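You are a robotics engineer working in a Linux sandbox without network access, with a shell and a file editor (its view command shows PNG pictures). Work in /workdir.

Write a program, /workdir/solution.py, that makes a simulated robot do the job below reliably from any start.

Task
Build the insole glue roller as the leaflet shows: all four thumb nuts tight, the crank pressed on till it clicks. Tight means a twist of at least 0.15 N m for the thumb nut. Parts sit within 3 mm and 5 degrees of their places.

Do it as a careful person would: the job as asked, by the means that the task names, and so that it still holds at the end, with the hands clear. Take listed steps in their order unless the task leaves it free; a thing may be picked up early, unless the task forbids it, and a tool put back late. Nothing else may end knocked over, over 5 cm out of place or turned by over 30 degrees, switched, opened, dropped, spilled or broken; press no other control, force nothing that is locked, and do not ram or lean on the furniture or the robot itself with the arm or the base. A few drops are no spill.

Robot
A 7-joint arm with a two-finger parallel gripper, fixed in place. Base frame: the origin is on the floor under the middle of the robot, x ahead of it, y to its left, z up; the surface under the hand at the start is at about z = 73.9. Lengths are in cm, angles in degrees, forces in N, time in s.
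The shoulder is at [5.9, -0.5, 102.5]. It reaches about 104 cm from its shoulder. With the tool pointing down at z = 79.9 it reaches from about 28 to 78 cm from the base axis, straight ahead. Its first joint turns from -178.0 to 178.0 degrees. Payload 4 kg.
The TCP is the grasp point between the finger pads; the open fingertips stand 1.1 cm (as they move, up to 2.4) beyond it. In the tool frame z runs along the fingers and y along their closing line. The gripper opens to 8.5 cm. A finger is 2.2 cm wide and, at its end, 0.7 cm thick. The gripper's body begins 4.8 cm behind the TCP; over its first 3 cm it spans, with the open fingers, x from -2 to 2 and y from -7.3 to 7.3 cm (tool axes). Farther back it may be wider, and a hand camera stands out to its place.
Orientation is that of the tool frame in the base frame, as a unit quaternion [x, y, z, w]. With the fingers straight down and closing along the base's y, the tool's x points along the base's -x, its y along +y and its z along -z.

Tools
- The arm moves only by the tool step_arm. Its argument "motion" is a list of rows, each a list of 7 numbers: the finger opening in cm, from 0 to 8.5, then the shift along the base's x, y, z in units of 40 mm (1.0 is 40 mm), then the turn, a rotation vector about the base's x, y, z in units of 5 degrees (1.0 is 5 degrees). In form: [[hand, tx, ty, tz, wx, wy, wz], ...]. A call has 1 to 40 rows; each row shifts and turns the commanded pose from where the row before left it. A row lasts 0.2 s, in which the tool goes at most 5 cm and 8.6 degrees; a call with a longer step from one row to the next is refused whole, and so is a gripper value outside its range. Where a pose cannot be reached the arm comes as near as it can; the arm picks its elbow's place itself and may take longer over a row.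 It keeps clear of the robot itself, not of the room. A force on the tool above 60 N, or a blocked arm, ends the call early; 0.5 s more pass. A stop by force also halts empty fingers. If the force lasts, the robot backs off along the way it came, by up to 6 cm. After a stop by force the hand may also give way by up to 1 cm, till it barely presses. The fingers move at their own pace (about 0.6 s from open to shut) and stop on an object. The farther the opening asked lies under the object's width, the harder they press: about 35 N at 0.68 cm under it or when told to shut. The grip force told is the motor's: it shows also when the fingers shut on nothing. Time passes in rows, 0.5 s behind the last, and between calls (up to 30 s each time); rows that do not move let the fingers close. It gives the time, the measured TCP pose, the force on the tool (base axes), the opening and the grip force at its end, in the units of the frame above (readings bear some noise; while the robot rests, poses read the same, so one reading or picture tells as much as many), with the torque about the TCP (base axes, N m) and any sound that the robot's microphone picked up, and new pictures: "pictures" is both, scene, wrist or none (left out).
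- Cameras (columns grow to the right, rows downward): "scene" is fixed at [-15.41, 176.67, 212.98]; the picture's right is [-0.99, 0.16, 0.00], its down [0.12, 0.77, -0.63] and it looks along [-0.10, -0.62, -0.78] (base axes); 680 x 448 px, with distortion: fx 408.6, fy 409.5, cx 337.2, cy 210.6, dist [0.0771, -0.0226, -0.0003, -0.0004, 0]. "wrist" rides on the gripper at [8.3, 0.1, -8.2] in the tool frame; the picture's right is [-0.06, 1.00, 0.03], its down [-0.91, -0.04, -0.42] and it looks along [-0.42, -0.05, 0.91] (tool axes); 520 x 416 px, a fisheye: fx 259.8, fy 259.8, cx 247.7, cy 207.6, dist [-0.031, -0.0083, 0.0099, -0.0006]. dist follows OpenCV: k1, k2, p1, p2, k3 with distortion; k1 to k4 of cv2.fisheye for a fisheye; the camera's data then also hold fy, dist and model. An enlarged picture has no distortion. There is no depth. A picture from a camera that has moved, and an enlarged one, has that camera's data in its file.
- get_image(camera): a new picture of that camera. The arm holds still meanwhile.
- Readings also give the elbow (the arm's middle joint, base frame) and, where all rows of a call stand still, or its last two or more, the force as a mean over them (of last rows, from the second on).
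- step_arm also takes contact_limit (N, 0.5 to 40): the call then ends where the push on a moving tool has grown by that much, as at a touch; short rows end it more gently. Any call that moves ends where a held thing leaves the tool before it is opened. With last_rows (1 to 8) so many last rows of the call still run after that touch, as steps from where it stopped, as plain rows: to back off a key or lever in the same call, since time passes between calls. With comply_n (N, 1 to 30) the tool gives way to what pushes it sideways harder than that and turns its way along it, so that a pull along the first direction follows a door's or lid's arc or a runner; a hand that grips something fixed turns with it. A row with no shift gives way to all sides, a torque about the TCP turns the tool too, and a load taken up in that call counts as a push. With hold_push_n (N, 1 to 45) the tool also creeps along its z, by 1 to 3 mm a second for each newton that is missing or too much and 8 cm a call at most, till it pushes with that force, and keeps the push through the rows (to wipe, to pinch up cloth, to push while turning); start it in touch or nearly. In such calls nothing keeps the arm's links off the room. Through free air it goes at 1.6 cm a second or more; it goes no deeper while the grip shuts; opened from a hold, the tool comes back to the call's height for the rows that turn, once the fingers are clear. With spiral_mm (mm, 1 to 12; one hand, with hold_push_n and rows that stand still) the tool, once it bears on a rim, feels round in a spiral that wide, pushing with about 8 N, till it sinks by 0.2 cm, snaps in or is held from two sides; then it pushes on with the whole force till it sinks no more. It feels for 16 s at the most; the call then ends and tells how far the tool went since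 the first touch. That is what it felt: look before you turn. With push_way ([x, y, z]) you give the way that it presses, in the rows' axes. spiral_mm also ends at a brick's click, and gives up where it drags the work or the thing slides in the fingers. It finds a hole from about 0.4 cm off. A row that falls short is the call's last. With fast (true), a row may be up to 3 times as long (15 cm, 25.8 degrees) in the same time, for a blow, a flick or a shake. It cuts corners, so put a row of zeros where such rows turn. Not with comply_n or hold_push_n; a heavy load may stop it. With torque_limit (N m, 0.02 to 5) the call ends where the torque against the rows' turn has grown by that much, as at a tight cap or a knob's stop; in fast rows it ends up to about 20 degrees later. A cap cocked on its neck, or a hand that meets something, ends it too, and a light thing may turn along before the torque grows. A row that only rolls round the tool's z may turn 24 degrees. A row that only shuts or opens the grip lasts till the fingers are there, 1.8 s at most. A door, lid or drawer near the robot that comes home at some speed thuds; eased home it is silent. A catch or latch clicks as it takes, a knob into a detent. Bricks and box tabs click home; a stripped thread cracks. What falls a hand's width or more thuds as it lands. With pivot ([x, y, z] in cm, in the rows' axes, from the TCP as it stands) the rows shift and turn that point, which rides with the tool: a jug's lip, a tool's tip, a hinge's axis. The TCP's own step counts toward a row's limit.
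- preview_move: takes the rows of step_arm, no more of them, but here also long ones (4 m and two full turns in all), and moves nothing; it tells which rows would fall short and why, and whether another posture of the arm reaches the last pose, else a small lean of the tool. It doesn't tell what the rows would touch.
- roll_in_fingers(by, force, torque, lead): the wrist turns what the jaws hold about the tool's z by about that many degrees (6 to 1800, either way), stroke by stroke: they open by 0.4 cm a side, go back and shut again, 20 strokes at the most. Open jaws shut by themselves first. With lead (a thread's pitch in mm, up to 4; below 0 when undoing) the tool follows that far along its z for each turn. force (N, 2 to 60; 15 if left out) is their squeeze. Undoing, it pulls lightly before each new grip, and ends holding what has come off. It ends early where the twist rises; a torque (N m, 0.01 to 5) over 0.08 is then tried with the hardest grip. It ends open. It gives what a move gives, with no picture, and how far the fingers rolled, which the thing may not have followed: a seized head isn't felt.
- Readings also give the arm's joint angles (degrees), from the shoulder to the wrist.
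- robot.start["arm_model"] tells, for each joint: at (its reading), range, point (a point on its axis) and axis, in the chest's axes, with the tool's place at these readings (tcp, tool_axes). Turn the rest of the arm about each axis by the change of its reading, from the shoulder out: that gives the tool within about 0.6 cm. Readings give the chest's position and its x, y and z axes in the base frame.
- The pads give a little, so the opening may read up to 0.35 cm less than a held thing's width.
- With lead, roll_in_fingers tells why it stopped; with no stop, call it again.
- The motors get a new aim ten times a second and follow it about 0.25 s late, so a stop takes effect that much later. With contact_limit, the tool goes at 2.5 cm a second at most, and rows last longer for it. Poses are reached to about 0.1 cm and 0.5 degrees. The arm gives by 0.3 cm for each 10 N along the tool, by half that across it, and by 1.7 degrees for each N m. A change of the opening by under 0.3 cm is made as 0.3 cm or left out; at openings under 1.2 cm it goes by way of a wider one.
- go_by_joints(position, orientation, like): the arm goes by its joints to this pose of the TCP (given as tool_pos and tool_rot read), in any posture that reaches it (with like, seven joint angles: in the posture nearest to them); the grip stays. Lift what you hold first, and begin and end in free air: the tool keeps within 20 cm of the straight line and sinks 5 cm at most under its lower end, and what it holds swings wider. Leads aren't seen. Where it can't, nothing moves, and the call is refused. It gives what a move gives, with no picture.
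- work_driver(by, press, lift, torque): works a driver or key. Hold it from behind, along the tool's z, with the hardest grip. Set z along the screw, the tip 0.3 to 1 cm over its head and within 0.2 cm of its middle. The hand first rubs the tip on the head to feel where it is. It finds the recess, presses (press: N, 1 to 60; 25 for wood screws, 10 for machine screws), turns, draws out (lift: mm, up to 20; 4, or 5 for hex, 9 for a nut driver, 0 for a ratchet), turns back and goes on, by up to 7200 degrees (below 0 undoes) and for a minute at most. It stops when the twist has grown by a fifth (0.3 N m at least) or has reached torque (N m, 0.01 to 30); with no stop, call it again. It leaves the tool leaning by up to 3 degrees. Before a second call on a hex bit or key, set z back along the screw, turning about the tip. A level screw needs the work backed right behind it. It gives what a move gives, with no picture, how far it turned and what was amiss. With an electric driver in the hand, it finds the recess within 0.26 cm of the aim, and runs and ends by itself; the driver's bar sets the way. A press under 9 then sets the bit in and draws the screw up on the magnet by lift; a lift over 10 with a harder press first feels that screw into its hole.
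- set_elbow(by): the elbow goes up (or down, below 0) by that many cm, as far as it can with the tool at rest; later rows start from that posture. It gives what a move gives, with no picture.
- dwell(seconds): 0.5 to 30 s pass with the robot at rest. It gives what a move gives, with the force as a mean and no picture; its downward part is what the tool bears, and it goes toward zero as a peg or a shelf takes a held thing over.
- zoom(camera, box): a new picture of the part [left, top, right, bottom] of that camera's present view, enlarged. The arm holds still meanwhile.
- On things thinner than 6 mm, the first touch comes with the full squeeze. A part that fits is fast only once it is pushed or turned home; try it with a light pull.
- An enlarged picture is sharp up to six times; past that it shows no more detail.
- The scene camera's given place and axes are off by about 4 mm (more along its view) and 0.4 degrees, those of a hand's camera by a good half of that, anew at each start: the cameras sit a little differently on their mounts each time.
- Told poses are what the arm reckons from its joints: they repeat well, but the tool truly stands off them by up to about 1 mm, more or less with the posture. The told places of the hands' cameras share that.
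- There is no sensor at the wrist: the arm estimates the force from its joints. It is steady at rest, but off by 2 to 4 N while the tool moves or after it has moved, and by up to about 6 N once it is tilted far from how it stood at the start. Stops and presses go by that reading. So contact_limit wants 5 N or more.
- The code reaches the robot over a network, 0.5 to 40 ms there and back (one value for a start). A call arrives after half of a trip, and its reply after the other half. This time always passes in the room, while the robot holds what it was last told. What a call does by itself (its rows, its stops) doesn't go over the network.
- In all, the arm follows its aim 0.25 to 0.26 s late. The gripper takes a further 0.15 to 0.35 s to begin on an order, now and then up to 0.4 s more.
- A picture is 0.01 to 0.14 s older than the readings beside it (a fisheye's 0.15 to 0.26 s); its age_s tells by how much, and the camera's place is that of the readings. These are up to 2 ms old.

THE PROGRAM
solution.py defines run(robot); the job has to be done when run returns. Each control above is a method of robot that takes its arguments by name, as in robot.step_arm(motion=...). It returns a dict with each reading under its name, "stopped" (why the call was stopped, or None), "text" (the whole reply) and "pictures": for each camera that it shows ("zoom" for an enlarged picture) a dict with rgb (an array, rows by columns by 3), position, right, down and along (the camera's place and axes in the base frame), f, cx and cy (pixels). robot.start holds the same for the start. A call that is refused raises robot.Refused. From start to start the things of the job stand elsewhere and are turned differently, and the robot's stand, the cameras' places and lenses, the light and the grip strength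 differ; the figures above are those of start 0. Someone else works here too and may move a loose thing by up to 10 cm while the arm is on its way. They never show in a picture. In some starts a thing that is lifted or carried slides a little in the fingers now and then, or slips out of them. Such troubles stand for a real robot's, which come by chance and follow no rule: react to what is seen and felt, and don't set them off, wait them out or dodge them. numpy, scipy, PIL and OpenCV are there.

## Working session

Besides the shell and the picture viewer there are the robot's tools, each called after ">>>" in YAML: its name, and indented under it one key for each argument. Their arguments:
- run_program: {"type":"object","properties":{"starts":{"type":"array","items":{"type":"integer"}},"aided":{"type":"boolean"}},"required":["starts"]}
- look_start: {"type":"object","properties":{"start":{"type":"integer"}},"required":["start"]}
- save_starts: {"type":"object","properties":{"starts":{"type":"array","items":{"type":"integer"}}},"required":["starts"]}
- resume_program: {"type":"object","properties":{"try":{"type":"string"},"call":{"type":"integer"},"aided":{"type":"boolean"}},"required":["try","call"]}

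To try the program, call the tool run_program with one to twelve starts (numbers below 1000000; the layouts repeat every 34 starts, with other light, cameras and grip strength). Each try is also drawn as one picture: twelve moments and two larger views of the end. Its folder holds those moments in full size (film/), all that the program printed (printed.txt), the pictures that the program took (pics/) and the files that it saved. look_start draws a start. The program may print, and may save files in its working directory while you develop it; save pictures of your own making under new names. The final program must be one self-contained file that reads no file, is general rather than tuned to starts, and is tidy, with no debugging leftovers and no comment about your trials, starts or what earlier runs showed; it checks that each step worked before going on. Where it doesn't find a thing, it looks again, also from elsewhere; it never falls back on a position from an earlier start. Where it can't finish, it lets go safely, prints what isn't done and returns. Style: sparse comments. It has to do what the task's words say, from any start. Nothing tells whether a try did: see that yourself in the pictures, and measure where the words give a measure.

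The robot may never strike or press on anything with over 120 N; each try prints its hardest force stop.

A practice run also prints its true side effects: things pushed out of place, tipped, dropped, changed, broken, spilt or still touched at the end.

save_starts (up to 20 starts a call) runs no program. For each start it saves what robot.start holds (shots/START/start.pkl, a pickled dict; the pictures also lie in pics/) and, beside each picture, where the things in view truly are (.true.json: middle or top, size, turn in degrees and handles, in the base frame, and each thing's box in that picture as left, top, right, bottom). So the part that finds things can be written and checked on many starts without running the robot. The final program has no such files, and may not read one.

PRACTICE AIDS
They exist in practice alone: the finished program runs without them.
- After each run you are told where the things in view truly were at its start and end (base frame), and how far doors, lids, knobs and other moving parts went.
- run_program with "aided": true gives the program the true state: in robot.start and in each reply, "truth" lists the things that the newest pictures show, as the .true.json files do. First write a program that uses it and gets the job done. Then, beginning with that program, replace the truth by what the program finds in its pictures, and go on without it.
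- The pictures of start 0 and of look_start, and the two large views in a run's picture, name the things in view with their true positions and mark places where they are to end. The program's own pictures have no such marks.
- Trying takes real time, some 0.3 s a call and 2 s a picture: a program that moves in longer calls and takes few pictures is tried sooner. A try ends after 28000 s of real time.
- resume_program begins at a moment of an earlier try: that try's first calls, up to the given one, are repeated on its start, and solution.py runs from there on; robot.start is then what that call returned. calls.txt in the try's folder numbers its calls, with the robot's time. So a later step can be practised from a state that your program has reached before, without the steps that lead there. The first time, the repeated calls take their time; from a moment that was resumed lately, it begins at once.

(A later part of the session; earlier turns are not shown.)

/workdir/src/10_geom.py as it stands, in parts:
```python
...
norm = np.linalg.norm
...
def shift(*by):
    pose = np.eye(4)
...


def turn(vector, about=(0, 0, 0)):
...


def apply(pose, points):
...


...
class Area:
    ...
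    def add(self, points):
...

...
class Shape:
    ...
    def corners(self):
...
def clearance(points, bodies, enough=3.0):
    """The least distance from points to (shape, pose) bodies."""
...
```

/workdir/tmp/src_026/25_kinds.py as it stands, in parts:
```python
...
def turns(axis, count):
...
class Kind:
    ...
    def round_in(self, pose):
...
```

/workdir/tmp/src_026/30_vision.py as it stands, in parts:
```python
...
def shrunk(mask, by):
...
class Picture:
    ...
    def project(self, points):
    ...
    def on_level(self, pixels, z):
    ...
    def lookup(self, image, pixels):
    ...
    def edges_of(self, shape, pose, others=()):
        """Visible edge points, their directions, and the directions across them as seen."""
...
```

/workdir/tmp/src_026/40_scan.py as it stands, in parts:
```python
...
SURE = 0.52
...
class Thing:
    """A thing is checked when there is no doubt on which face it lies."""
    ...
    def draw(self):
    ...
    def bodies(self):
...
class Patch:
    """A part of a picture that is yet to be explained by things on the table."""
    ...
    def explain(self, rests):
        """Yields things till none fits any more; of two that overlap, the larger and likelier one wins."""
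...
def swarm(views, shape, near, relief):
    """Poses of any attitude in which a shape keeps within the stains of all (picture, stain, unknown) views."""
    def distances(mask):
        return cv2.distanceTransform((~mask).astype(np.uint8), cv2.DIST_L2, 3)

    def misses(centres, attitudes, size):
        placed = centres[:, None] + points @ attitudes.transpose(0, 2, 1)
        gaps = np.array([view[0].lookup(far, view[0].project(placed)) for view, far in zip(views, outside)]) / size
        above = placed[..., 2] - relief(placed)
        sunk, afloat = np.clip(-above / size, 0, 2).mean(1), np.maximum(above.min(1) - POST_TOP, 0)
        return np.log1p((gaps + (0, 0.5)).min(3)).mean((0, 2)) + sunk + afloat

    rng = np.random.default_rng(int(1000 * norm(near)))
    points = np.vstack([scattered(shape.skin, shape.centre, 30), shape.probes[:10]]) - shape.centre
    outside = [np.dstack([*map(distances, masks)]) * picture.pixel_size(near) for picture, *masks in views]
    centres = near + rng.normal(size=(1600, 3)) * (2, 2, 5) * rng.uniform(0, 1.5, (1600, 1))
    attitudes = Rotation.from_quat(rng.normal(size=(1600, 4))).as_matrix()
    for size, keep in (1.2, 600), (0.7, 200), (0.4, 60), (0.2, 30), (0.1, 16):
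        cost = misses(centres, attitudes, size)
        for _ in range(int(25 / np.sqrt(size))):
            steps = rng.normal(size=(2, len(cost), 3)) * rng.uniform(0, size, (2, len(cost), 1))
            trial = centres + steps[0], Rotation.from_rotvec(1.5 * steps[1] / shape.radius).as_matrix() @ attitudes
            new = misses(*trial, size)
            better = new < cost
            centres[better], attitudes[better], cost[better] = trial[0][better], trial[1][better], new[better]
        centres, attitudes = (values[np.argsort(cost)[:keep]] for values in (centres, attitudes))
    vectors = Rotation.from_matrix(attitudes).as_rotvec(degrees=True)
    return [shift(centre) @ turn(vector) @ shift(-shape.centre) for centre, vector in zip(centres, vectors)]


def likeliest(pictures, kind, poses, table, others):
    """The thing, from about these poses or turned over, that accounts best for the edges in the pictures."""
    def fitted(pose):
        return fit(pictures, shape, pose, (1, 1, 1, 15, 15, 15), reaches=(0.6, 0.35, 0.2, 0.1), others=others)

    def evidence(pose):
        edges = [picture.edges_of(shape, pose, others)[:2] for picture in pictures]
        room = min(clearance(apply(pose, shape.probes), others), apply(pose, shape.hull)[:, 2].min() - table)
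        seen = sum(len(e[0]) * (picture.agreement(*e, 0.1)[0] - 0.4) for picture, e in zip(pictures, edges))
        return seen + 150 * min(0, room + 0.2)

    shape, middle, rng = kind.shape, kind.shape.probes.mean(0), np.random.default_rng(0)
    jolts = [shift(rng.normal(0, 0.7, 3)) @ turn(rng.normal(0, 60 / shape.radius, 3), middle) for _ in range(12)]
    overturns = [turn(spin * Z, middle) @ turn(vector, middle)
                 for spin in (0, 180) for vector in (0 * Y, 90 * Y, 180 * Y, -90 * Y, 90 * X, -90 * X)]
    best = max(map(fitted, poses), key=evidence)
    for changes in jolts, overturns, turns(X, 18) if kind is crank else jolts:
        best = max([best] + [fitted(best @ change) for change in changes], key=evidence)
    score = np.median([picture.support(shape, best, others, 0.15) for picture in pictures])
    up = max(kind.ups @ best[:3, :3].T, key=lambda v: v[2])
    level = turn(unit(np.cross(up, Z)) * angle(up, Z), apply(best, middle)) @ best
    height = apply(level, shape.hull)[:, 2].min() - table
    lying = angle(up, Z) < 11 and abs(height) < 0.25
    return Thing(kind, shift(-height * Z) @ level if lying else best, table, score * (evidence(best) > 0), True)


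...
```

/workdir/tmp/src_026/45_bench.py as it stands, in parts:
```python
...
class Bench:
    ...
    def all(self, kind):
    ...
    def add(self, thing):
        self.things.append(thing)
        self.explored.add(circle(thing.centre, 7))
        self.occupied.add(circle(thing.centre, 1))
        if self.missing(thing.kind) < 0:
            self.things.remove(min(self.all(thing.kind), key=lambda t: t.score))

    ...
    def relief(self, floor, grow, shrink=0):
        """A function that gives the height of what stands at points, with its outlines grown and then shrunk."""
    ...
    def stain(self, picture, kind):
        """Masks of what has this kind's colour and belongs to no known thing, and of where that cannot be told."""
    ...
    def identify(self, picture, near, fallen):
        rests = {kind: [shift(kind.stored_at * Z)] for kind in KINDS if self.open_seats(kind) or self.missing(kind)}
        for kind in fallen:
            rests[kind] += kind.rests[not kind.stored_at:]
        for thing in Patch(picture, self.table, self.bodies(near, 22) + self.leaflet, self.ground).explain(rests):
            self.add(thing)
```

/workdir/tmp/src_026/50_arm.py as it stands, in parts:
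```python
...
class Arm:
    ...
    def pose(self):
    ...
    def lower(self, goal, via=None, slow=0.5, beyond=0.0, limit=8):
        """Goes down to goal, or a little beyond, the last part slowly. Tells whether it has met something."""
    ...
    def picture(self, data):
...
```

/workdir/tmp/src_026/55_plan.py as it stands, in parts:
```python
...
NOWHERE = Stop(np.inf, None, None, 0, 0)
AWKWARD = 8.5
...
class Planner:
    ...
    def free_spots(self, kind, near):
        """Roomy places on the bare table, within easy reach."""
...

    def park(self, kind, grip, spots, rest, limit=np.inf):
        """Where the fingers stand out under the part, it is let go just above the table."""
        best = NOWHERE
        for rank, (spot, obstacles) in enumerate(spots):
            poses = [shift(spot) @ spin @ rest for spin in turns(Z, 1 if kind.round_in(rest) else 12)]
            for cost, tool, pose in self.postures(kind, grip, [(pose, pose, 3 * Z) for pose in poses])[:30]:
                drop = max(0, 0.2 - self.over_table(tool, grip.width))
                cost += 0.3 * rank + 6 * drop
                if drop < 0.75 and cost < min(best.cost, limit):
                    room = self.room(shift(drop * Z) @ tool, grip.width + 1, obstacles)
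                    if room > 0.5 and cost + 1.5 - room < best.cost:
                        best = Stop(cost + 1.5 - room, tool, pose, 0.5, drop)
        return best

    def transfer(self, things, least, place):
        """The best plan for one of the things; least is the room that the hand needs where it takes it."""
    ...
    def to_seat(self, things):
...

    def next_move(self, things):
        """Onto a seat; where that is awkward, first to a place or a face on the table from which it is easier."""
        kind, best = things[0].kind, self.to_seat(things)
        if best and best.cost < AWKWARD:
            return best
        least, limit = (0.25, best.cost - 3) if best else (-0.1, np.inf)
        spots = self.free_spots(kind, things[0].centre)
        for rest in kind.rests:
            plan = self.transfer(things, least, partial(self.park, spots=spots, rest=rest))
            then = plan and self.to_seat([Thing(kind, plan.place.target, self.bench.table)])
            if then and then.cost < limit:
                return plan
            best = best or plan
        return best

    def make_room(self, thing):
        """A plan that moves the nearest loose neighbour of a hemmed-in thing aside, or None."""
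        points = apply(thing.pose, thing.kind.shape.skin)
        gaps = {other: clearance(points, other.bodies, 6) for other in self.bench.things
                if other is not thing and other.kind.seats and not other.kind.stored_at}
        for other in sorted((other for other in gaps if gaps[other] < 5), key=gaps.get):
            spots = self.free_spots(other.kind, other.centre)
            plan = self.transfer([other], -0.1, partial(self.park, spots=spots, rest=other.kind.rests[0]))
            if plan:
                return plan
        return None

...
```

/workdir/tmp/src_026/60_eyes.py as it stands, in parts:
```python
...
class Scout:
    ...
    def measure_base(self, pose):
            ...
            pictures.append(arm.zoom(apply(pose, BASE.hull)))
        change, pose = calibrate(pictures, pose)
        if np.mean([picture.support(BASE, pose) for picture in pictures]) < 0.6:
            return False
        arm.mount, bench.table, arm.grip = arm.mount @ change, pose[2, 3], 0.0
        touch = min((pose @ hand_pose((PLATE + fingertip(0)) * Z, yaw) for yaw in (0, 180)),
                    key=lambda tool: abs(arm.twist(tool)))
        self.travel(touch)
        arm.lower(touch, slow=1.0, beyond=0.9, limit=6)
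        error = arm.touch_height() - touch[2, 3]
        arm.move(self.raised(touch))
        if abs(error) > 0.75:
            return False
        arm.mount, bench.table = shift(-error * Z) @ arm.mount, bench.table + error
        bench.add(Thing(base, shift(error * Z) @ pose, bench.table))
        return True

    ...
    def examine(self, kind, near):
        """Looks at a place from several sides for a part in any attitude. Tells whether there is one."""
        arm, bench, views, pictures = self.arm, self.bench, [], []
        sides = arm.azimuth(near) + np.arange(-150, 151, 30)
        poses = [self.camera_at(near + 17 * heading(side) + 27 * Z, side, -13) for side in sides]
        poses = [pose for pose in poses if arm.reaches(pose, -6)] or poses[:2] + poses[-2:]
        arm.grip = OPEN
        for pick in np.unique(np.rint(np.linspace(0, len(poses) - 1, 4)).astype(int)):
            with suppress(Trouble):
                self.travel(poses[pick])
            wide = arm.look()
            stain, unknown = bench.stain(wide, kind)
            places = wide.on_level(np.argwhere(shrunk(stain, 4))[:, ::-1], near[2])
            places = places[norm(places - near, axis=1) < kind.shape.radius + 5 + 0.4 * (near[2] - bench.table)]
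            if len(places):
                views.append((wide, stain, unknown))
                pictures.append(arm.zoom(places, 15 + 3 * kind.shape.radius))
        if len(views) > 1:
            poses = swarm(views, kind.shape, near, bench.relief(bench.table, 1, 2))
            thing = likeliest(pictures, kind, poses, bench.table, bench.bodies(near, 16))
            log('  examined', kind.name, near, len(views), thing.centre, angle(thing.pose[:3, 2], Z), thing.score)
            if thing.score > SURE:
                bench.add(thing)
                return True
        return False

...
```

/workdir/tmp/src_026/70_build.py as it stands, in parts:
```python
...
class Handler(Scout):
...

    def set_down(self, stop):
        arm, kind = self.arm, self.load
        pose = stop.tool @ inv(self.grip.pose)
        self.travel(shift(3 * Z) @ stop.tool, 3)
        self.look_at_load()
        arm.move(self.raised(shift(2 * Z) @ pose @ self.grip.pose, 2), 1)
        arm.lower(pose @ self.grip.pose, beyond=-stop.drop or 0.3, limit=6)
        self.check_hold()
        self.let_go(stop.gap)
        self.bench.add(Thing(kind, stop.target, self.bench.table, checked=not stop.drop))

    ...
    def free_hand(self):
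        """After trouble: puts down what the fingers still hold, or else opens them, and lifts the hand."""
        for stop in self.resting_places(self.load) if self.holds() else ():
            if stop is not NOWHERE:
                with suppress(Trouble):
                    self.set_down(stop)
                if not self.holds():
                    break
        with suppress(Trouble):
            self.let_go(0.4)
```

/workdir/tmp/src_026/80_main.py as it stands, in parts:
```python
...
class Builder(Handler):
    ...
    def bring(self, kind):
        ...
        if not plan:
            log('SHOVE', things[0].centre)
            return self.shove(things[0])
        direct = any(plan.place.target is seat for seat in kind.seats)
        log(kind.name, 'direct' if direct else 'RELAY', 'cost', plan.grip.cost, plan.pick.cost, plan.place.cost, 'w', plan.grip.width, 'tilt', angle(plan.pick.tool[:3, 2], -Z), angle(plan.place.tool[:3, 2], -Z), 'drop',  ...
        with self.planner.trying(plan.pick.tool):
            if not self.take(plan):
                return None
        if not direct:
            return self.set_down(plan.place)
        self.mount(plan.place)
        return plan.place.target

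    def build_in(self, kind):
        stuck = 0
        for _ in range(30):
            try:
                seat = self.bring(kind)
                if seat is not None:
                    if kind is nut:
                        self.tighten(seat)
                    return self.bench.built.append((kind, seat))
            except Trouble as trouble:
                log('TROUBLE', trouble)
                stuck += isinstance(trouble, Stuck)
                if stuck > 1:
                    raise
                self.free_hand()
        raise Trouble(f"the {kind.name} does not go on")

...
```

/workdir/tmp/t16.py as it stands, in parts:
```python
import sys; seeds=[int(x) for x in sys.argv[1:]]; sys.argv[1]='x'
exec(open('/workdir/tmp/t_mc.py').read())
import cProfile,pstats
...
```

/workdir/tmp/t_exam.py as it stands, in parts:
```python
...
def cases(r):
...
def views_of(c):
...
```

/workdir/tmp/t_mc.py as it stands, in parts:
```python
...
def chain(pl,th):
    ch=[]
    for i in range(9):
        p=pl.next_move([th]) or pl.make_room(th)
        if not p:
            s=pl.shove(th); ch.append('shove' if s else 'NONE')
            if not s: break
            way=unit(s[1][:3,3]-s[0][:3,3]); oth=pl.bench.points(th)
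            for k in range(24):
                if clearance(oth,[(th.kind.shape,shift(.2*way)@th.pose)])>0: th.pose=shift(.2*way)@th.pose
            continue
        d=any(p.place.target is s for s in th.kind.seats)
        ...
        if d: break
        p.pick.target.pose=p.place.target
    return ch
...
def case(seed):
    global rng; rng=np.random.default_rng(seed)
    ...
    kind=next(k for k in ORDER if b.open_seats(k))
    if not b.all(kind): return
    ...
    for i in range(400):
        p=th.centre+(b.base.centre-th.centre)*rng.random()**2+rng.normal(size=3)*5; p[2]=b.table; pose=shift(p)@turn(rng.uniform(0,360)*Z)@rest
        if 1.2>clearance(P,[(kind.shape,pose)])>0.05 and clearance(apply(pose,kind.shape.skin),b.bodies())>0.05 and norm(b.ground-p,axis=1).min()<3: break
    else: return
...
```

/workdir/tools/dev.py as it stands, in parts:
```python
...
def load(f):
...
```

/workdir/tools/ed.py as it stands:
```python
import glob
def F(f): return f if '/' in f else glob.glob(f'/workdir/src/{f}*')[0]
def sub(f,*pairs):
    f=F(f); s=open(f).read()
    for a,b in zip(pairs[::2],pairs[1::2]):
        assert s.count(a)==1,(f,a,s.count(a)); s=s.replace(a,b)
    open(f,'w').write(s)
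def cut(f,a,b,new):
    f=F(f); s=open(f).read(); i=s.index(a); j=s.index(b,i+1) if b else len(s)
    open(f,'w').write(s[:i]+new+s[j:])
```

```bash
cd /workdir && PYTHONPATH=tools python - <<'E'
from ed import *
sub('60','''        arm.lower(touch, slow=1.0, beyond=0.9, limit=6)
''','''        touched = arm.lower(touch, slow=1.6, beyond=2.0, limit=6)
''','''        if abs(error) > 0.75:
''','''        if not touched or abs(error) > 1.5:
''')
sub('45','''        self.things.append(thing)
        self.explored''','''        twins = [other for other in self.all(thing.kind) if norm(other.centre - thing.centre) < 1.2]
        self.things = [other for other in self.things if other not in twins] + [thing]
        self.explored''',
'''        for thing in Patch(picture, self.table, self.bodies(near, 22) + self.leaflet, self.ground).explain(rests):
''','''        corners = picture.on_level(picture.size * list(itertools.product((0, 1), repeat=2)), self.table)
        known = self.bodies(near, max(22, norm(corners - near, axis=1).max() + 3))
        for thing in Patch(picture, self.table, known + self.leaflet, self.ground).explain(rests):
''')
sub('55','''    def park(self, kind, grip, spots, rest, limit=np.inf):''','''    def park(self, kind, grip, spots, rest, limit=np.inf, spins=range(0, 360, 30)):''',
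'''            poses = [shift(spot) @ spin @ rest for spin in turns(Z, 1 if kind.round_in(rest) else 12)]
''','''            poses = [shift(spot) @ turn(spin * Z) @ rest for spin in (spins[:1] if kind.round_in(rest) else spins)]
''')
cut('55','    def next_move','    def make_room','''    def next_move(self, things):
        """Onto a seat; where that is awkward, first to a place or a face on the table from which it is easier."""
        kind, best = things[0].kind, self.to_seat(things)
        if best and best.cost < AWKWARD:
            return best
        least, limit = (0.25, best.cost - 3) if best else (-0.1, np.inf)
        spots, relays = self.free_spots(kind, things[0].centre), []
        parks = [partial(self.park, spots=spots, rest=rest) for rest in kind.rests]
        for park in parks:
            plan = self.transfer(things, least, park)
            then = plan and self.to_seat([Thing(kind, plan.place.target, self.bench.table)])
            if then and then.cost < limit:
                return plan
            if plan and not best:
                relays.append((plan, park))
        for (plan, park), spin in itertools.product(relays, range(0, 360, 60)):
            stop = park(kind, plan.grip, spins=[spin])
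            if stop is not NOWHERE:
                parked = [Thing(kind, stop.target, self.bench.table)]
                if self.to_seat(parked) or (park is not parks[0] and self.transfer(parked, 0.25, parks[0])):
                    return plan._replace(place=stop)
        return relays[0][0] if relays else best

''')
sub('80','''        if not direct:
            return self.set_down(plan.place)
''','''        if not direct:
            self.planner.failed.append(plan.place.tool)
            return self.set_down(plan.place)
''')
E
cat tmp/t14.py; cat tmp/t_exam2.py
```

```text
exec(open('/workdir/tmp/t_exam.py').read().split("if __name__")[0])
ok=tot=0
for f in sorted(glob.glob('/workdir/runs/02[145]_*/examtruth.pkl'))[int(sys.argv[1])::2]:
    r=f.split('/')[-2]; k=0
    for c in cases(r):
        kind,near,tt=c[2:5]
        if kind not in (cover,crank) or not tt or norm((tt[0]-near)[:2])>6: continue
        k+=1
        if k>6: break
        b,W,C=views_of(c)
        if len(C)<2 or any(norm(apply(p,s.centre)-tt[0])<.5 for s,p in b.bodies()): continue
        th=likeliest(C,kind,swarm([(w,*b.stain(w,kind)) for w in W],kind.shape,near,b.relief(b.table,1,2)),b.table,b.bodies(near,16))
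        e=norm(th.centre-tt[0]); good=e<.7 and th.score>SURE; ok+=good; tot+=1
        if not good or '1165' in r or '1247' in r: print(r[2:],c[0],kind.name[-5:],'e%.1f s%.2f'%(e,th.score),end=' | ')
print(ok,tot)
exec(open('/workdir/tmp/t_exam.py').read().split("if __name__")[0])
ims=[]
for a in sys.argv[1:]:
  r,ns=a.split(':'); cs=cases(r.replace('_','_start'))
  for n in map(int,ns.split(',')):
    c=[c for c in cs if c[0]==n][0]; b,W,C=views_of(c); kind,near=c[2:4]
    th=likeliest(C,kind,swarm([(w,*b.stain(w,kind)) for w in W],kind.shape,near,b.relief(b.table,1,2)),b.table,b.bodies(near,16))
    print(r,n,kind.name,th.centre,th.pose[2,:3],round(th.score,2),c[4])
    ims+=[cv2.resize(draw(p,[(kind.shape,th.pose)]),(300,300),interpolation=cv2.INTER_AREA) for p in (C[0],C[2%len(C)])]
while len(ims)%4: ims.append(ims[0]*0)
cv2.imwrite('/workdir/tmp/a.png',np.vstack([np.hstack(ims[i:i+4]) for i in range(0,len(ims),4)]))
```

```bash
cd /workdir && sed -n '1,/if __name__/p' tmp/t_exam.py; cat > tmp/t20.py <<'E'
exec(open('/workdir/tmp/t_exam.py').read().split("if __name__")[0])
out=[]
for f in sorted(glob.glob('/workdir/runs/02[56]_*/examtruth.pkl'))[int(sys.argv[1])::2]:
    r=f.split('/')[-2]
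    for c in cases(r):
        kind,near,tt=c[2:5]
        b,W,C=views_of(c)
        if len(C)<2: continue
        V=[(w,*b.stain(w,kind)) for w in W]; oth=b.bodies(near,16)
        th=likeliest(C,kind,swarm(V,kind.shape,near,b.relief(b.table,1,2)),b.table,oth)
        e=norm(th.centre-tt[0]) if tt else -1; P=apply(th.pose,kind.shape.probes)
        st=[w.lookup(s,w.project(P)).mean() for w,s,u in V]
        out.append((r,c[0],kind.name,e,th.score,len(V),np.mean(st),max(st),clearance(P,oth),th.pose,th.centre-b.table*Z))
    pickle.dump(out,open(f'/workdir/tmp/ex{sys.argv[1]}.pkl','wb'))
E
(python tmp/t20.py 0 > tmp/o0.txt 2>&1 &  python tmp/t20.py 1 > tmp/o1.txt 2>&1; wait); cat tmp/o0.txt tmp/o1.txt | tail
```

```text
exec(open('/workdir/tools/off.py').read())
def cases(r):
    P=runpics(r); out=[]
    for st,(n,name,near,tt) in zip(loadall(f'/workdir/runs/{r}/exam.pkl'),loadall(f'/workdir/runs/{r}/examtruth.pkl')):
        out.append((n-1,st,KN[name],near,tt,[P[k] for k in P if st['n']<k<=n]))
    return out
def views_of(c):
    n,st,kind,near,tt,ps=c; b=bench_of(st); ps=[p() for p in ps]; f0=ps[0].f
    return b,[p for p in ps if abs(p.f-f0)<1],[p for p in ps if abs(p.f-f0)>=1]
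if __name__=='__main__':
Still running in the background as job /tmp/bash_jobs.1000/e25ba69db4cd (pid 9347).
```

```bash
cd /workdir && cat > tmp/t21.py <<'E'
import pickle,numpy as np
A=sum((pickle.load(open(f'/workdir/tmp/ex{k}.pkl','rb')) for k in (0,1)),[])
def s(a): return '%s:%d %s e%.1f s%.2f v%d st%.2f/%.2f cl%.1f h%.1f'%(a[0][2:].replace('_start','_'),a[1],a[2][:9],*a[3:9],a[10][2])
T=[a for a in A if a[4]>.52 and 0<=a[3]<.8]; print(len(A),'true',len(T),'min stain',np.sort([a[6] for a in T])[:8].round(2),'min score',np.sort([a[4] for a in T])[:8].round(2))
print('FALSE'); [print(s(a)) for a in A if a[4]>.52 and not 0<=a[3]<.8 and not (a[4]>.8 and a[6]>.8)]
print('unknown good',sum(a[4]>.8 and a[6]>.8 and not 0<=a[3]<.8 for a in A))
print('MISSED'); [print(s(a)) for a in A if a[4]<=.52 and 0<=a[3]<4]
E
python tmp/t21.py
```

```text
317 true 191 min stain [0.55 0.62 0.64 0.64 0.66 0.66 0.67 0.67] min score [0.53 0.57 0.62 0.63 0.65 0.65 0.66 0.66]
FALSE
5_1165:363 bearing c e8.5 s0.73 v4 st0.31/0.54 cl-0.2 h9.0
5_1146:710 thumb nut e22.6 s0.97 v4 st0.75/1.00 cl1.8 h0.7
unknown good 31
MISSED
5_1165:566 bearing c e3.8 s0.00 v4 st0.41/0.71 cl0.2 h11.0
5_1247:354 feed plat e1.1 s0.00 v4 st0.95/0.96 cl1.1 h2.0
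5_1247:642 bearing c e1.6 s0.00 v4 st0.58/0.92 cl-0.3 h8.1
5_1247:727 bearing c e2.5 s0.00 v4 st0.25/0.67 cl0.1 h9.7
5_1247:743 bearing c e3.6 s0.00 v4 st0.15/0.38 cl1.6 h10.8
5_1247:913 bearing c e2.3 s0.26 v4 st0.17/0.46 cl1.0 h11.2
5_1247:978 bearing c e2.8 s0.00 v4 st0.14/0.42 cl0.0 h9.3
5_1247:1026 bearing c e2.7 s0.00 v4 st0.16/0.50 cl0.1 h9.9
5_1247:1123 bearing c e3.7 s0.40 v4 st0.23/0.79 cl-0.1 h10.7
5_1247:1190 bearing c e0.1 s0.00 v4 st0.00/0.00 cl-0.3 h0.8
5_1247:1291 bearing c e1.4 s0.00 v4 st0.46/0.71 cl0.0 h9.5
5_1247:1357 bearing c e0.1 s0.00 v4 st0.00/0.00 cl-0.3 h0.8
5_1247:1475 bearing c e2.7 s0.48 v4 st0.23/0.54 cl-0.0 h9.8
5_1247:1491 bearing c e3.2 s0.50 v4 st0.09/0.25 cl1.4 h12.1
5_1247:1523 bearing c e3.3 s0.00 v4 st0.21/0.71 cl0.1 h10.1
6_1285:566 feed plat e1.2 s0.00 v4 st0.96/1.00 cl3.0 h2.7
6_2079:541 feed plat e1.6 s0.48 v4 st0.60/0.96 cl0.5 h8.5
6_2079:672 feed plat e2.5 s0.00 v4 st0.77/0.92 cl-0.3 h4.1
```

```bash
cd /workdir && cat > tmp/t22.py <<'E'
exec(open('/workdir/tmp/t_exam.py').read().split("if __name__")[0])
ims=[]
for c in cases('026_start1247'):
    kind,near,tt=c[2:5]
    if norm(near[:2]-(21.7,67.8))>2: continue
    b,W,C=views_of(c); A=[(w,*b.stain(w,kind)) for w in W]; V=[]
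    for w,s,u in A:
        pl=w.on_level(np.argwhere(shrunk(s,4))[:,::-1],near[2])
        if (norm(pl-near,axis=1)<kind.shape.radius+5+.4*(near[2]-b.table)).any(): V.append((w,s,u))
    oth=b.bodies(near,16); th=likeliest(C,kind,swarm(V,kind.shape,near,b.relief(b.table,1,2)),b.table,oth); P=apply(th.pose,kind.shape.probes)
    print(c[0],len(A),len(V),th.centre,round(th.score,2),np.array([w.lookup(s,w.project(P)).mean() for w,s,u in V]),[len(p.edges_of(kind.shape,th.pose,oth)[0]) for p in C])
    if th.score>.55 and len(ims)<4: ims+=[cv2.resize(draw(p,[(kind.shape,th.pose)],draw(p,oth,col=(255,0,0))),(370,370),interpolation=cv2.INTER_AREA) for p in C]
cv2.imwrite('/workdir/tmp/a.png',np.hstack(ims))
E
python tmp/t22.py
```

```text
137 4 2 [22.48 74.14 96.65] 0.0 [0. 0.] [0, 0]
204 4 2 [26.83 65.48 80.15] 0.76 [0. 0.] [61, 127]
269 4 2 [25.39 66.07 78.74] 0.0 [0.04 0.12] [87, 179]
337 4 2 [29.   66.14 80.72] 0.4 [0. 0.] [0, 111]
393 4 2 [25.97 65.51 79.66] 0.69 [0.   0.04] [52, 105]
432 4 2 [25.6  65.92 77.65] 0.6 [0. 0.] [43, 157]
483 4 2 [25.99 65.6  79.57] 0.68 [0. 0.] [54, 91]
510 4 2 [26.7  65.41 79.27] 0.62 [0. 0.] [51, 103]
619 4 2 [26.32 65.58 79.18] 0.69 [0. 0.] [57, 110]
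```

View /workdir/tmp/a.png

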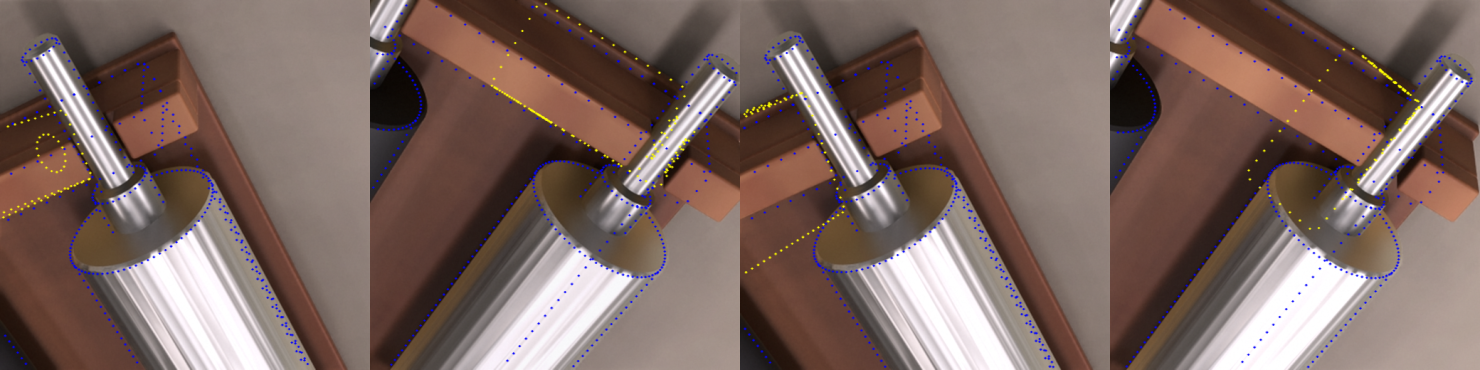

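```bash
cd /workdir && PYTHONPATH=tools python - <<'E'
from ed import *
sub('40','''def likeliest(''','''def stained_share(views, points):
    """The share of the points that lie in the stains of the views, as far as that can be told."""
    stained, unknown = np.hstack([[picture.lookup(mask, picture.project(points)) for mask in masks]
                                  for picture, *masks in views])
    return stained.sum() / (8 + (stained | ~unknown).sum())


def likeliest(''')
sub('60','''            if thing.score > SURE:
                bench.add(thing)''','''            if thing.score > SURE and stained_share(views, apply(thing.pose, kind.shape.probes)) > 0.45:
                bench.add(thing)''')
E
cat > tmp/t23.py <<'E'
exec(open('/workdir/tmp/t_exam.py').read().split("if __name__")[0])
A=sum((pickle.load(open(f'/workdir/tmp/ex{k}.pkl','rb')) for k in (0,1)),[]); out=[]
for r in sorted({a[0] for a in A})[int(sys.argv[1])::2]:
    cs={c[0]:c for c in cases(r)}
    for a in A:
        if a[0]==r and a[4]>.52 and a[6]<.85:
            c=cs[a[1]]; b,W,C=views_of(c); out.append((round(stained_share([(w,*b.stain(w,c[2])) for w in W],apply(a[9],c[2].shape.probes)),2),a[2][:9],round(a[3],1)))
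print(*['%.2f %s e%.1f |'%o for o in sorted(out)[:8]])
E
(python tmp/t23.py 0 > tmp/o0.txt 2>&1 &  python tmp/t23.py 1 > tmp/o1.txt 2>&1; wait); cat tmp/o0.txt tmp/o1.txt | tail
cat > tmp/t24.py <<'E'
import sys; s0=int(sys.argv[1]); sys.argv[1]='x'
src=open('/workdir/tmp/t_mc.py').read().replace("1.2>clearance","12>clearance").replace("rng.random()**2+rng.normal(size=3)*5","rng.random()**2+rng.normal(size=3)*6")
exec(src)
T0=time.time()
for seed in range(s0,10**6):
    if time.time()-T0>1500: break
    c=case(seed)
    if not c: continue
    t=time.time(); pl,th,nb=c; pose=th.pose
    if pose[2,2]>.9: continue
    ch=chain(pl,th)
    print(len(ch),seed,th.kind.name,np.round(pose[2,:3],1),'r',round(norm(pose[:2,3]-(6,0))),*nb,*ch,round(time.time()-t),flush=True)
E
sed -i 's/        p.pick.target.pose=p.place.target$/        p.pick.target.pose=p.place.target; pl.failed.append(p.place.tool)/' tmp/t_mc.py
(python tmp/t24.py 10000 > tmp/m0.txt 2>&1 &  python tmp/t24.py 20000 > tmp/m1.txt 2>&1 &) ; for r in runs/026_*; do echo -n "${r#*start}: "; grep -E "TROUBLE [^if]|SHOVE" $r/log.txt | sed -E 's/TROUBLE //; s/stopped in row [0-9]+: //; s/; the comm.*//; s/the held thing left the tool/slip/' | tr '\n' ';'; echo; done
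```

```text
0.39 bearing c e8.5 | 0.62 ribbed ro e0.1 | 0.71 feed plat e0.7 | 0.78 bearing c e0.1 | 0.78 bearing c e0.1 | 0.79 bearing c e0.1 | 0.80 bearing c e0.0 | 0.81 bearing c e0.0 |
0.69 thumb nut e22.6 | 0.81 top bridg e0.0 |
1165: [164] slip;[227] slip;[388] slip;
1247: [215] slip;[593] SHOVE [26.7  65.41 79.27];[593] the bottom bearing cannot be got at;[620] SHOVE [26.32 65.58 79.18];[620] the bottom bearing cannot be got at;
1285: [91] SHOVE [37.36 -5.19 75.43];[115] SHOVE [36.3  -9.53 74.52];[245] the hand met something on its way to the bottom bearing;[349] slip;[506] SHOVE [102.69  43.33  76.46];[506] the feed plate cannot be got at;[777] slip;[1053] SHOVE [ 49.29 -34.44  74.18];[1053] the thumb nut cannot be got at;[1084] slip;[1139] slip;
2040: [215] slip;
2079: [95] the glue trough is not in the fingers;[198] the bottom bearing does not go onto its seat;[324] slip;[379] slip;[496] the feed plate does not go onto its seat;[521] the feed plate is not in the fingers;[642] slip;[1096] slip;[1148] slip;
2116: [66] the bottom bearing is not in the fingers;[115] slip;[273] slip;
2155: 
2193: [51] the hand met something on its way to the glue trough;
2230: 
2266: 
2308: [251] SHOVE [ 35.55 -36.25  76.55];[276] SHOVE [ 39.03 -32.77  75.55];[784] slip;[973] the crank has slid too far in the fingers;
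2343: 
```

```bash
cd /workdir && L(){ awk -F'[][]' -v a=$2 -v b=$3 '$2>=a && $2<=b' runs/026_start$1/log.txt | grep -v -E 'identify.*\] \[\] ' | sed 's/  */ /g; s/array//' | cut -c1-150; echo; }; L 1285 455 600; L 1285 1010 1060; L 2193 36 64; L 2116 56 80
```

```text
[462] inhand [-0.04 0. 0.12] [-0.09 -0.15 0.13] [1.04 0.98] 1.8 31.5
[464] inhand [-0.01 0.04 0.02] [-0.32 1.27 0.01] [1. 0.94] 1.8 31.4
[467] left 0.43 want 0.3 entry 14.11 [ 0.9 0. -3.6]
[472] seen [-0.03 0.01 0.02 -0.1 ] [0.99 0.94]
[472] SNAP 1090.8
[472] ribbed roller direct cost 0.0 0.27 0.74 w 4.38 tilt 0.0 0.0 drop 0
[481] inhand [-0.05 -0.04 0.11] [-0. -1.17 -0.14] [0.82 0.76] 4.41 42.8
[483] inhand [-0.08 0. 0.24] [-0. 0.71 -0.18] [0.77 0.71] 4.41 42.9
[483] SLID [-0.02 -0. 0.12] 0.0
[486] left 0.09 want 0 entry 0.51 [-0.1 0.9 -2.3]
[491] seen [0.02 0.02 0. 0.09] [0.84 0.79]
[491] SNAP 1129.5
[505] examined feed plate [102.69 43.33 76.46] 4 [119.16 38.74 94.65] 79.81 0.0
[506] TRUTH (([ 32. , -17.4, 75. ]), -100.0, 65) cpu 3.07
[506] SHOVE [102.69 43.33 76.46]
[506] TROUBLE the feed plate cannot be got at
[520] examined feed plate [83.26 42.64 75.12] 2 [69.95 23.69 84.31] 61.53 0.0
[521] TRUTH (([ 32. , -17.4, 75. ]), -100.0, 65) cpu 1.0
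[533] TRUTH (([ 32. , -17.4, 75. ]), -100.0, 65) cpu 0.35
[552] examined feed plate [22.28 -1.7 75.12] 4 [20.77 -8.32 78.26] 168.62 0.0
[553] TRUTH (([ 32. , -17.4, 75. ]), -100.0, 65) cpu 4.54
[566] examined feed plate [ 42. -12.82 81.85] 4 [ 31.59 -17.48 76.11] 62.77 0.0
[567] TRUTH (([ 32. , -17.4, 75. ]), -100.0, 65) cpu 4.52
[581] examined feed plate [55.65 4.35 75.12] 4 [57.3 9.73 97.82] 44.75 0.0
[582] TRUTH (([ 32. , -17.4, 75. ]), -100.0, 65) cpu 3.41
[599] examined feed plate [ 36.12 -13.31 81.82] 4 [ 31.98 -17.46 75. ] 65.85 0.81
[600] TRUTH (([ 32. , -17.4, 75. ]), -100.0, 65) cpu 4.94
[600] feed plate RELAY cost 9.4 1.65 1.14 w 0.18 tilt 35.85 30.0 drop 0

[1012] inhand [0.05 0.01 0.03] [-0.08 -0.79 -0. ] [1.03 0.97] 2.49 43.7
[1014] inhand [0.06 0.01 0.01] [-0.03 -0.48 -0. ] [1.03 0.97] 2.49 43.2
[1016] left 0.94 want 0.75 entry 1.83 [ 1.2 -0.5 1.2]
[1021] seen [-0.01 -0.01 0.82 -0. ] [0.79 0.97]
[1023] seen [-0.01 -0.01 0.82 -0. ] [0.79 0.97]
[1025] rolled 40.0 1 None 3.77
[1028] SNAP 2284.6
[1028] thumb nut direct cost 0.0 0.44 0.62 w 2.4 tilt 0.0 0.0 drop 0
[1037] inhand [ 0.1 0.01 -0.11] [ 0.01 -0.81 -0. ] [1.03 0.98] 2.32 34.6
[1039] inhand [ 0.13 0. -0.1 ] [ 0.08 -0.8 0. ] [1.03 0.98] 2.32 33.6
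[1041] left 0.81 want 0.75 entry 1.83 [0.5 3.1 1.8]
[1046] seen [-0.01 -0.01 0.83 -0. ] [0.77 0.98]
[1048] seen [-0.01 -0.01 0.83 -0. ] [0.77 0.98]
[1050] rolled 40.0 1 None 3.51
[1053] SNAP 2335.9
[1053] SHOVE [ 49.29 -34.44 74.18]
[1053] TROUBLE the thumb nut cannot be got at
[1059] identify [ 60.58 -40.04] [('thumb nut', 0.93)] 0.26

[39] identify [84.91 10.11] [('middle bearing', 0.99), ('middle bearing', 0.97)] 0.74
[41] identify [86.31 23. ] [('buffer sleeve', 0.96)] 0.3
[44] identify [62.15 52.34] [('thumb nut', 0.98)] 0.97
[44] missing []
[44] SNAP 82.7
[44] glue trough direct cost 0.0 0.28 0.62 w 5.8 tilt 0.0 0.0 drop 0
[51] TROUBLE the hand met something on its way to the glue trough

[58] seen [-0.06 0.03 0.12 -0.17] [0.92 0.87]
[58] SNAP 115.3
[58] bottom bearing direct cost 0.2 0.03 1.67 w 1.78 tilt 0.0 0.0 drop 0.3
[66] TROUBLE the bottom bearing is not in the fingers
[72] identify [ 25. -52.35] [('bottom bearing', 0.98)] 0.53
```

```bash
cd /workdir && L(){ awk -F'[][]' -v a=$2 -v b=$3 '$2>=a && $2<=b' runs/026_start$1/log.txt | grep -v -E 'identify.*\] \[\] ' | sed 's/  */ /g; s/array//' | cut -c1-150; echo; }; L 2079 150 225;  L 2079 440 521
```

```text
[153] seen [-0.02 -0. 0.01 0.25] [1.01 0.96]
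[153] SNAP 309.6
[153] bottom bearing direct cost 2.2 2.12 1.65 w 7.58 tilt 30.0 30.0 drop 0
[162] inhand [-0.19 -0.01 0.28] [ 0.32 0.84 -0.03] [1.02 0.96] 7.6 22.0
[164] inhand [-0.56 -0.05 0.71] [ 0.33 -2.29 -0.06] [0.97 0.95] 7.6 22.6
[164] SLID [-0.28 -0. 0.34] -0.0
[167] left 14.54 want 0 entry 14.11 [-0.5 -1.7 -2.5]
[170] inhand [-0.38 -0.05 0.45] [ 0.54 -4.1 -0.11] [1. 0.94] 7.6 22.4
[173] left 14.54 want 0 entry 14.11 [-1.5 -0.2 -3.4]
[176] inhand [-0.37 -0.02 0.45] [ 0.56 -4.02 -0.12] [1.01 0.97] 7.6 22.3
[179] left 14.56 want 0 entry 14.11 [-1.1 -0.7 -3.6]
[182] inhand [-0.36 -0.02 0.44] [ 0.41 -4.01 -0.08] [1. 0.94] 7.6 22.2
[185] left 14.5 want 0 entry 14.11 [-0.7 -1.8 -3.9]
[188] inhand [-0.39 0.01 0.44] [ 0.43 -4.1 -0.09] [1. 0.94] 7.6 21.8
[188] SLID [-0.08 0. 0.06] -0.0
[191] left 14.45 want 0 entry 14.11 [ 0.8 -1.6 -2.1]
[194] inhand [-0.27 -0.02 0.38] [ 0.48 -4.06 -0.11] [1.01 0.97] 7.6 22.1
[197] left 14.45 want 0 entry 14.11 [-1.3 -0.6 -4. ]
[198] TROUBLE the bottom bearing does not go onto its seat
[200] inhand [-0.06 -0.03 0.44] [ 0.21 5.44 -0.07] [1.03 0.93] 7.6 22.1
[200] SLID [0.09 0. 0.05] 5.44
[209] bottom bearing direct cost 0.2 0.28 1.63 w 1.78 tilt 0.0 0.0 drop 0.3
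[218] inhand [ 0.01 -0.02 0.18] [-0.12 -0.17 -0.02] [1.04 0.98] 1.79 24.0
[220] inhand [ 0.02 -0.02 0.21] [-0.17 0.13 -0.04] [1.04 0.98] 1.79 23.5
[223] left 0.46 want 0.3 entry 14.11 [-0.4 0.1 -1.7]

[450] examined feed plate [ 58.35 -28.9 77.17] 4 [ 58.58 -28.93 76.91] 2.4 0.65
[451] TRUTH (([ 58.4, -28.9, 77.2]), -118.0, 0) cpu 5.37
[451] feed plate direct cost 0.0 0.51 1.64 w 5.28 tilt 2.4 0.0 drop 0.3
[460] inhand [-0.02 0.1 -0.56] [ 0.43 -2.87 0.19] [0.78 0.68] 5.3 19.5
[462] inhand [-0.06 0.11 -0.5 ] [ 0.54 -3.13 -0.1 ] [0.79 0.77] 5.26 18.8
[465] left 2.49 want 0.3 entry 2.7 [ 0.5 -0.5 1. ]
[468] inhand [-0.02 0.1 -0.51] [ 0.19 -1.62 -0.1 ] [0.77 0.66] 5.26 18.1
[471] left 2.48 want 0.3 entry 2.7 [-0.5 -1.4 2. ]
[474] inhand [ 0.01 0.13 -0.45] [ 0.26 -1.09 -0.04] [0.75 0.66] 5.26 18.7
[474] SLID [ 0.02 -0. 0.11] -0.0
[477] left 2.38 want 0.3 entry 2.7 [-0.1 -0.3 0.1]
[480] inhand [ 0.01 0.1 -0.57] [ 0.19 -0.88 -0.03] [0.76 0.71] 5.26 18.2
[483] left 2.38 want 0.3 entry 2.7 [-0.8 -1.2 1. ]
[486] inhand [ 0. 0.11 -0.58] [ 0.19 -0.87 0.03] [0.76 0.7 ] 5.26 18.0
[489] left 2.37 want 0.3 entry 2.7 [-1.1 1.4 -1.2]
[492] inhand [ 0.04 0.1 -0.59] [ 0.2 -0.79 0.02] [0.76 0.7 ] 5.26 18.3
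[495] left 2.36 want 0.3 entry 2.7 [-1.3 -0.2 2.9]
[496] TROUBLE the feed plate does not go onto its seat
[498] inhand [-0.2 0.09 -0.66] [ 0.12 -5.56 0.01] [0.75 0.72] 5.26 18.5
[498] SLID [-0.04 0. -0.11] -4.48
[506] feed plate direct cost 0.0 0.07 1.57 w 5.28 tilt 0.0 0.0 drop 0.3
[515] inhand [-0.16 0.1 -0.25] [-0.25 -3.77 0.3 ] [0.73 0.67] 5.34 21.8
[517] inhand [-0.06 0.09 -0.24] [ 0.5 -2.86 0.04] [0.66 0.64] 5.34 22.3
[521] left 3.16 want 0.3 entry 2.7 [-0.1 0.7 1.4]
[521] TROUBLE the feed plate is not in the fingers
```

```bash
cd /workdir && python tmp/t_exam2.py 025_1247:354 026_1285:566 026_2079:450,541,672 024_654:672
```

```text
025_1247 354 feed plate [30.89 42.9  75.04] [ 0.01 -0.86  0.51] 0.0 (array([31.8, 42.6, 74.6]), -105.0, 65)
026_1285 566 feed plate [ 31.59 -17.48  76.11] [ 0.   -0.89  0.46] 0.0 (array([ 32. , -17.4,  75. ]), -100.0, 65)
026_2079 450 feed plate [ 58.58 -28.93  76.91] [0.03 0.03 1.  ] 0.65 (array([ 58.4, -28.9,  77.2]), -118.0, 0)
026_2079 541 feed plate [50.03 -1.32 82.64] [0.01 0.48 0.88] 0.48 (array([49.2, -1.9, 81.4]), 112.0, 9)
026_2079 672 feed plate [48.14 -1.94 78.27] [ 0.04 -0.9  -0.44] 0.0 (array([46.5, -0.9, 76.7]), 108.0, 88)
024_654 672 crank [ 21.4  -73.65  77.48] [ 0.94 -0.25 -0.23] 0.55 (array([ 21.5, -75.3,  74.5]), -75.0, 139)
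```

View /workdir/tmp/a.png

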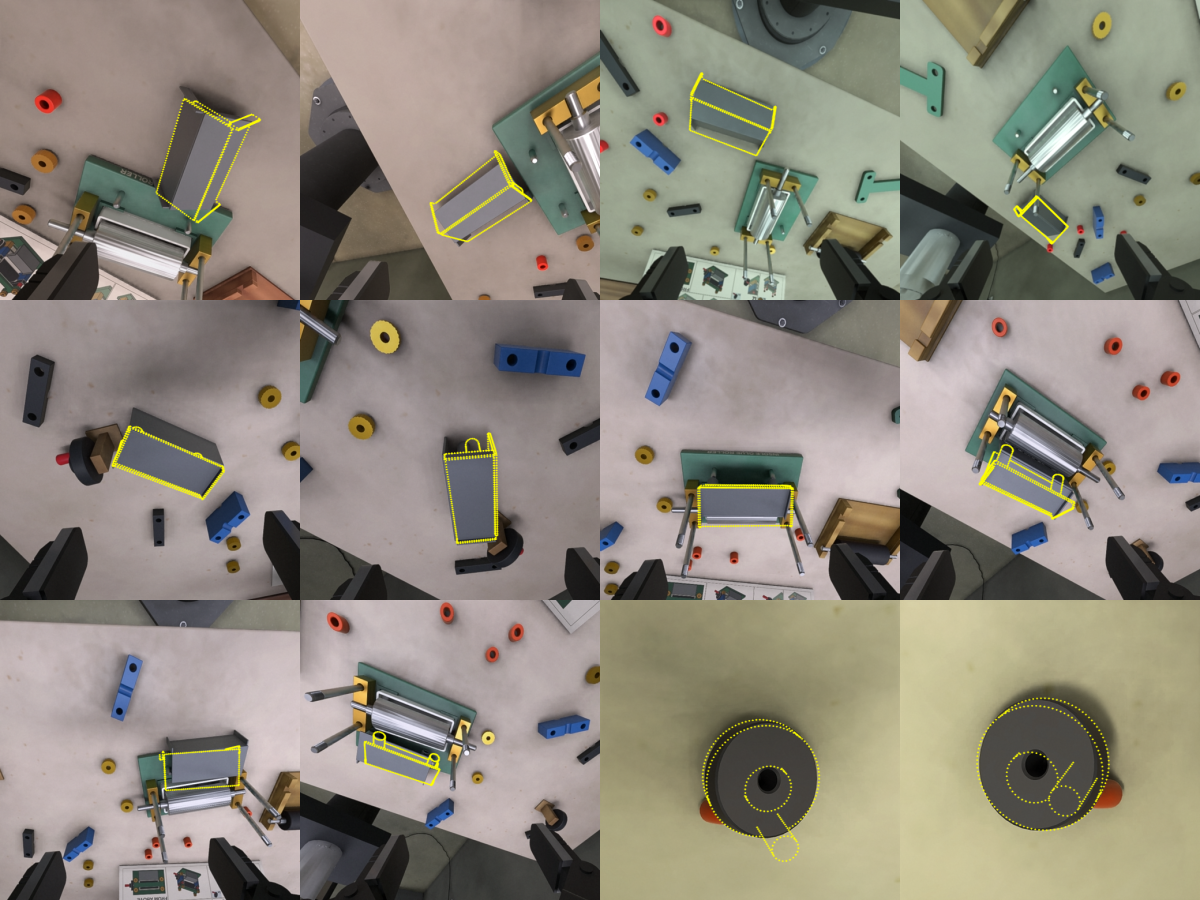

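```bash
cd /workdir && PYTHONPATH=tools python - <<'E'
from ed import *
sub('40','''    overturns = [turn(spin * Z, middle) @ turn(vector, middle)
''','''    overturns = [turn(spin * Z, pivot) @ turn(vector, pivot)
                 for pivot in (middle, shape.centre, shape.corners[0].mean(0))
''','''    for changes in jolts, overturns, turns(X, 18) if kind is crank else jolts:
        best = max([best] + [fitted(best @ change) for change in changes], key=evidence)
''','''    spins = [turn(flip * Z, shape.corners[0].mean(0)) @ spin for flip in (0, 180) for spin in turns(X, 18)]
    for changes in jolts, overturns, spins if kind is crank else overturns, jolts:
        best = max([best] + [fitted(best @ change) for change in changes], key=evidence)
''','abs(height) < 0.25','-0.6 < height < 0.25')
sub('70','''    def set_down(self, stop):''','''    def set_down(self, stop, sure=True):''','checked=not stop.drop','checked=sure and not stop.drop',
'''                    self.set_down(stop)
''','''                    self.set_down(stop, sure=False)
''')
sub('80','if stuck > 1:','if stuck > 2:')
E
python tmp/t_exam2.py 025_1247:354 026_1285:566 026_2079:450,541,672 024_654:672; cat tmp/m0.txt tmp/m1.txt | wc -l
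```

```text
025_1247 354 feed plate [30.89 42.9  75.04] [ 0.01 -0.86  0.51] 0.0 (array([31.8, 42.6, 74.6]), -105.0, 65)
026_1285 566 feed plate [ 33.58 -17.45  76.42] [ 0.   -0.42 -0.91] 0.0 (array([ 32. , -17.4,  75. ]), -100.0, 65)
026_2079 450 feed plate [ 58.32 -28.89  77.17] [-0. -0.  1.] 0.79 (array([ 58.4, -28.9,  77.2]), -118.0, 0)
026_2079 541 feed plate [50.03 -1.32 82.64] [0.01 0.48 0.88] 0.48 (array([49.2, -1.9, 81.4]), 112.0, 9)
026_2079 672 feed plate [47.96 -0.64 77.99] [-0.02 -0.93  0.36] 0.51 (array([46.5, -0.9, 76.7]), 108.0, 88)
024_654 672 crank [ 21.4  -73.65  77.48] [ 0.94 -0.25 -0.23] 0.55 (array([ 21.5, -75.3,  74.5]), -75.0, 139)
54
```

```bash
cd /workdir && PYTHONPATH=tools python - <<'E'
from ed import *
sub('40','(1.2, 600), (0.7, 200), (0.4, 60), (0.2, 30), (0.1, 16)','(1.2, 700), (0.7, 350), (0.4, 200), (0.2, 140), (0.1, 100)')
E
time python tmp/t_exam2.py 025_1247:354 026_1285:566 026_2079:450,541,672 024_654:672
```

```text
025_1247 354 feed plate [31.78 42.63 74.68] [-0.   -0.9   0.44] 0.65 (array([31.8, 42.6, 74.6]), -105.0, 65)
026_1285 566 feed plate [ 31.85 -17.51  74.86] [ 0.   -0.89  0.46] 0.77 (array([ 32. , -17.4,  75. ]), -100.0, 65)
026_2079 450 feed plate [ 58.32 -28.89  77.17] [-0. -0.  1.] 0.79 (array([ 58.4, -28.9,  77.2]), -118.0, 0)
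026_2079 541 feed plate [49.11 -1.86 81.26] [-0.    0.14  0.99] 0.77 (array([49.2, -1.9, 81.4]), 112.0, 9)
026_2079 672 feed plate [49.65 -5.87 78.37] [ 0.1  -0.92  0.39] 0.0 (array([46.5, -0.9, 76.7]), 108.0, 88)
024_654 672 crank [ 21.31 -75.36  74.62] [-0.75  0.22 -0.62] 0.97 (array([ 21.5, -75.3,  74.5]), -75.0, 139)
real	2m18.222s
user	1m33.414s
sys	0m0.196s
```

```bash
cd /workdir; while pgrep -f t24.py >/dev/null && [ $((++n)) -lt 56 ]; do sleep 10; done; cat tmp/m0.txt tmp/m1.txt | wc -l; cat tmp/m0.txt tmp/m1.txt | cut -d' ' -f1 | sort | uniq -c; grep -h -E "NONE|^[4-9]" tmp/m0.txt tmp/m1.txt | cut -c1-220
```

```text
314
     93 1
    173 2
     38 3
      4 4
      6 9
1 10007 thumb nut [ 1.  -0.2  0. ] r 78 base 1.4 NONE 14
9 10024 glue trough [ 0.  1. -0.] r 40 leaflet 2.4 aside0/0w2.4 shove shove shove shove shove shove shove shove 19
4 10069 crank [-0.8 -0.  -0.6] r 63 leaflet 41.9 r21/42w5.5 r41/60w2.2 r30/60w2.2 D30/45w2.2 66
9 10084 glue trough [ 0.  1. -0.] r 49 leaflet 1.8 aside0/0w1.78 aside0/0w2.4 shove shove shove aside0/0w2.4 shove shove shove 21
4 10205 crank [-0.8 -0.  -0.6] r 52 leaflet 37.7 r28/33w5.5 r41/60w2.2 r40/52w2.2 D25/20w2.2 44
9 10208 glue trough [0. 1. 0.] r 36 leaflet 2.6 aside0/0w5.28 shove shove shove shove aside0/0w2.4 shove shove shove 13
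4 10222 crank [-0.8 -0.1 -0.6] r 61 leaflet 30.1 r35/25w5.5 r30/30w5.5 r31/31w5.5 D18/10w2.2 30
9 20034 glue trough [-0.  1. -0.] r 36 leaflet 7.0 shove shove shove aside0/0w2.4 aside0/0w1.78 shove shove shove shove 15
9 20088 glue trough [-0.  1.  0.] r 46 base 1.0 aside0/0w2.4 shove aside0/0w5.28 shove shove aside0/0w2.4 aside0/0w2.4 aside0/0w2.4 aside0/0w2.4 11
9 20185 glue trough [ 0.  1. -0.] r 39 leaflet 1.8 aside0/0w2.4 shove shove shove shove shove shove shove shove 9
4 20217 glue trough [-0.  0. -1.] r 45 feed plate 0.7 r0/0w5.8 r30/60w5.8 r30/60w5.8 D0/0w5.8 13
```

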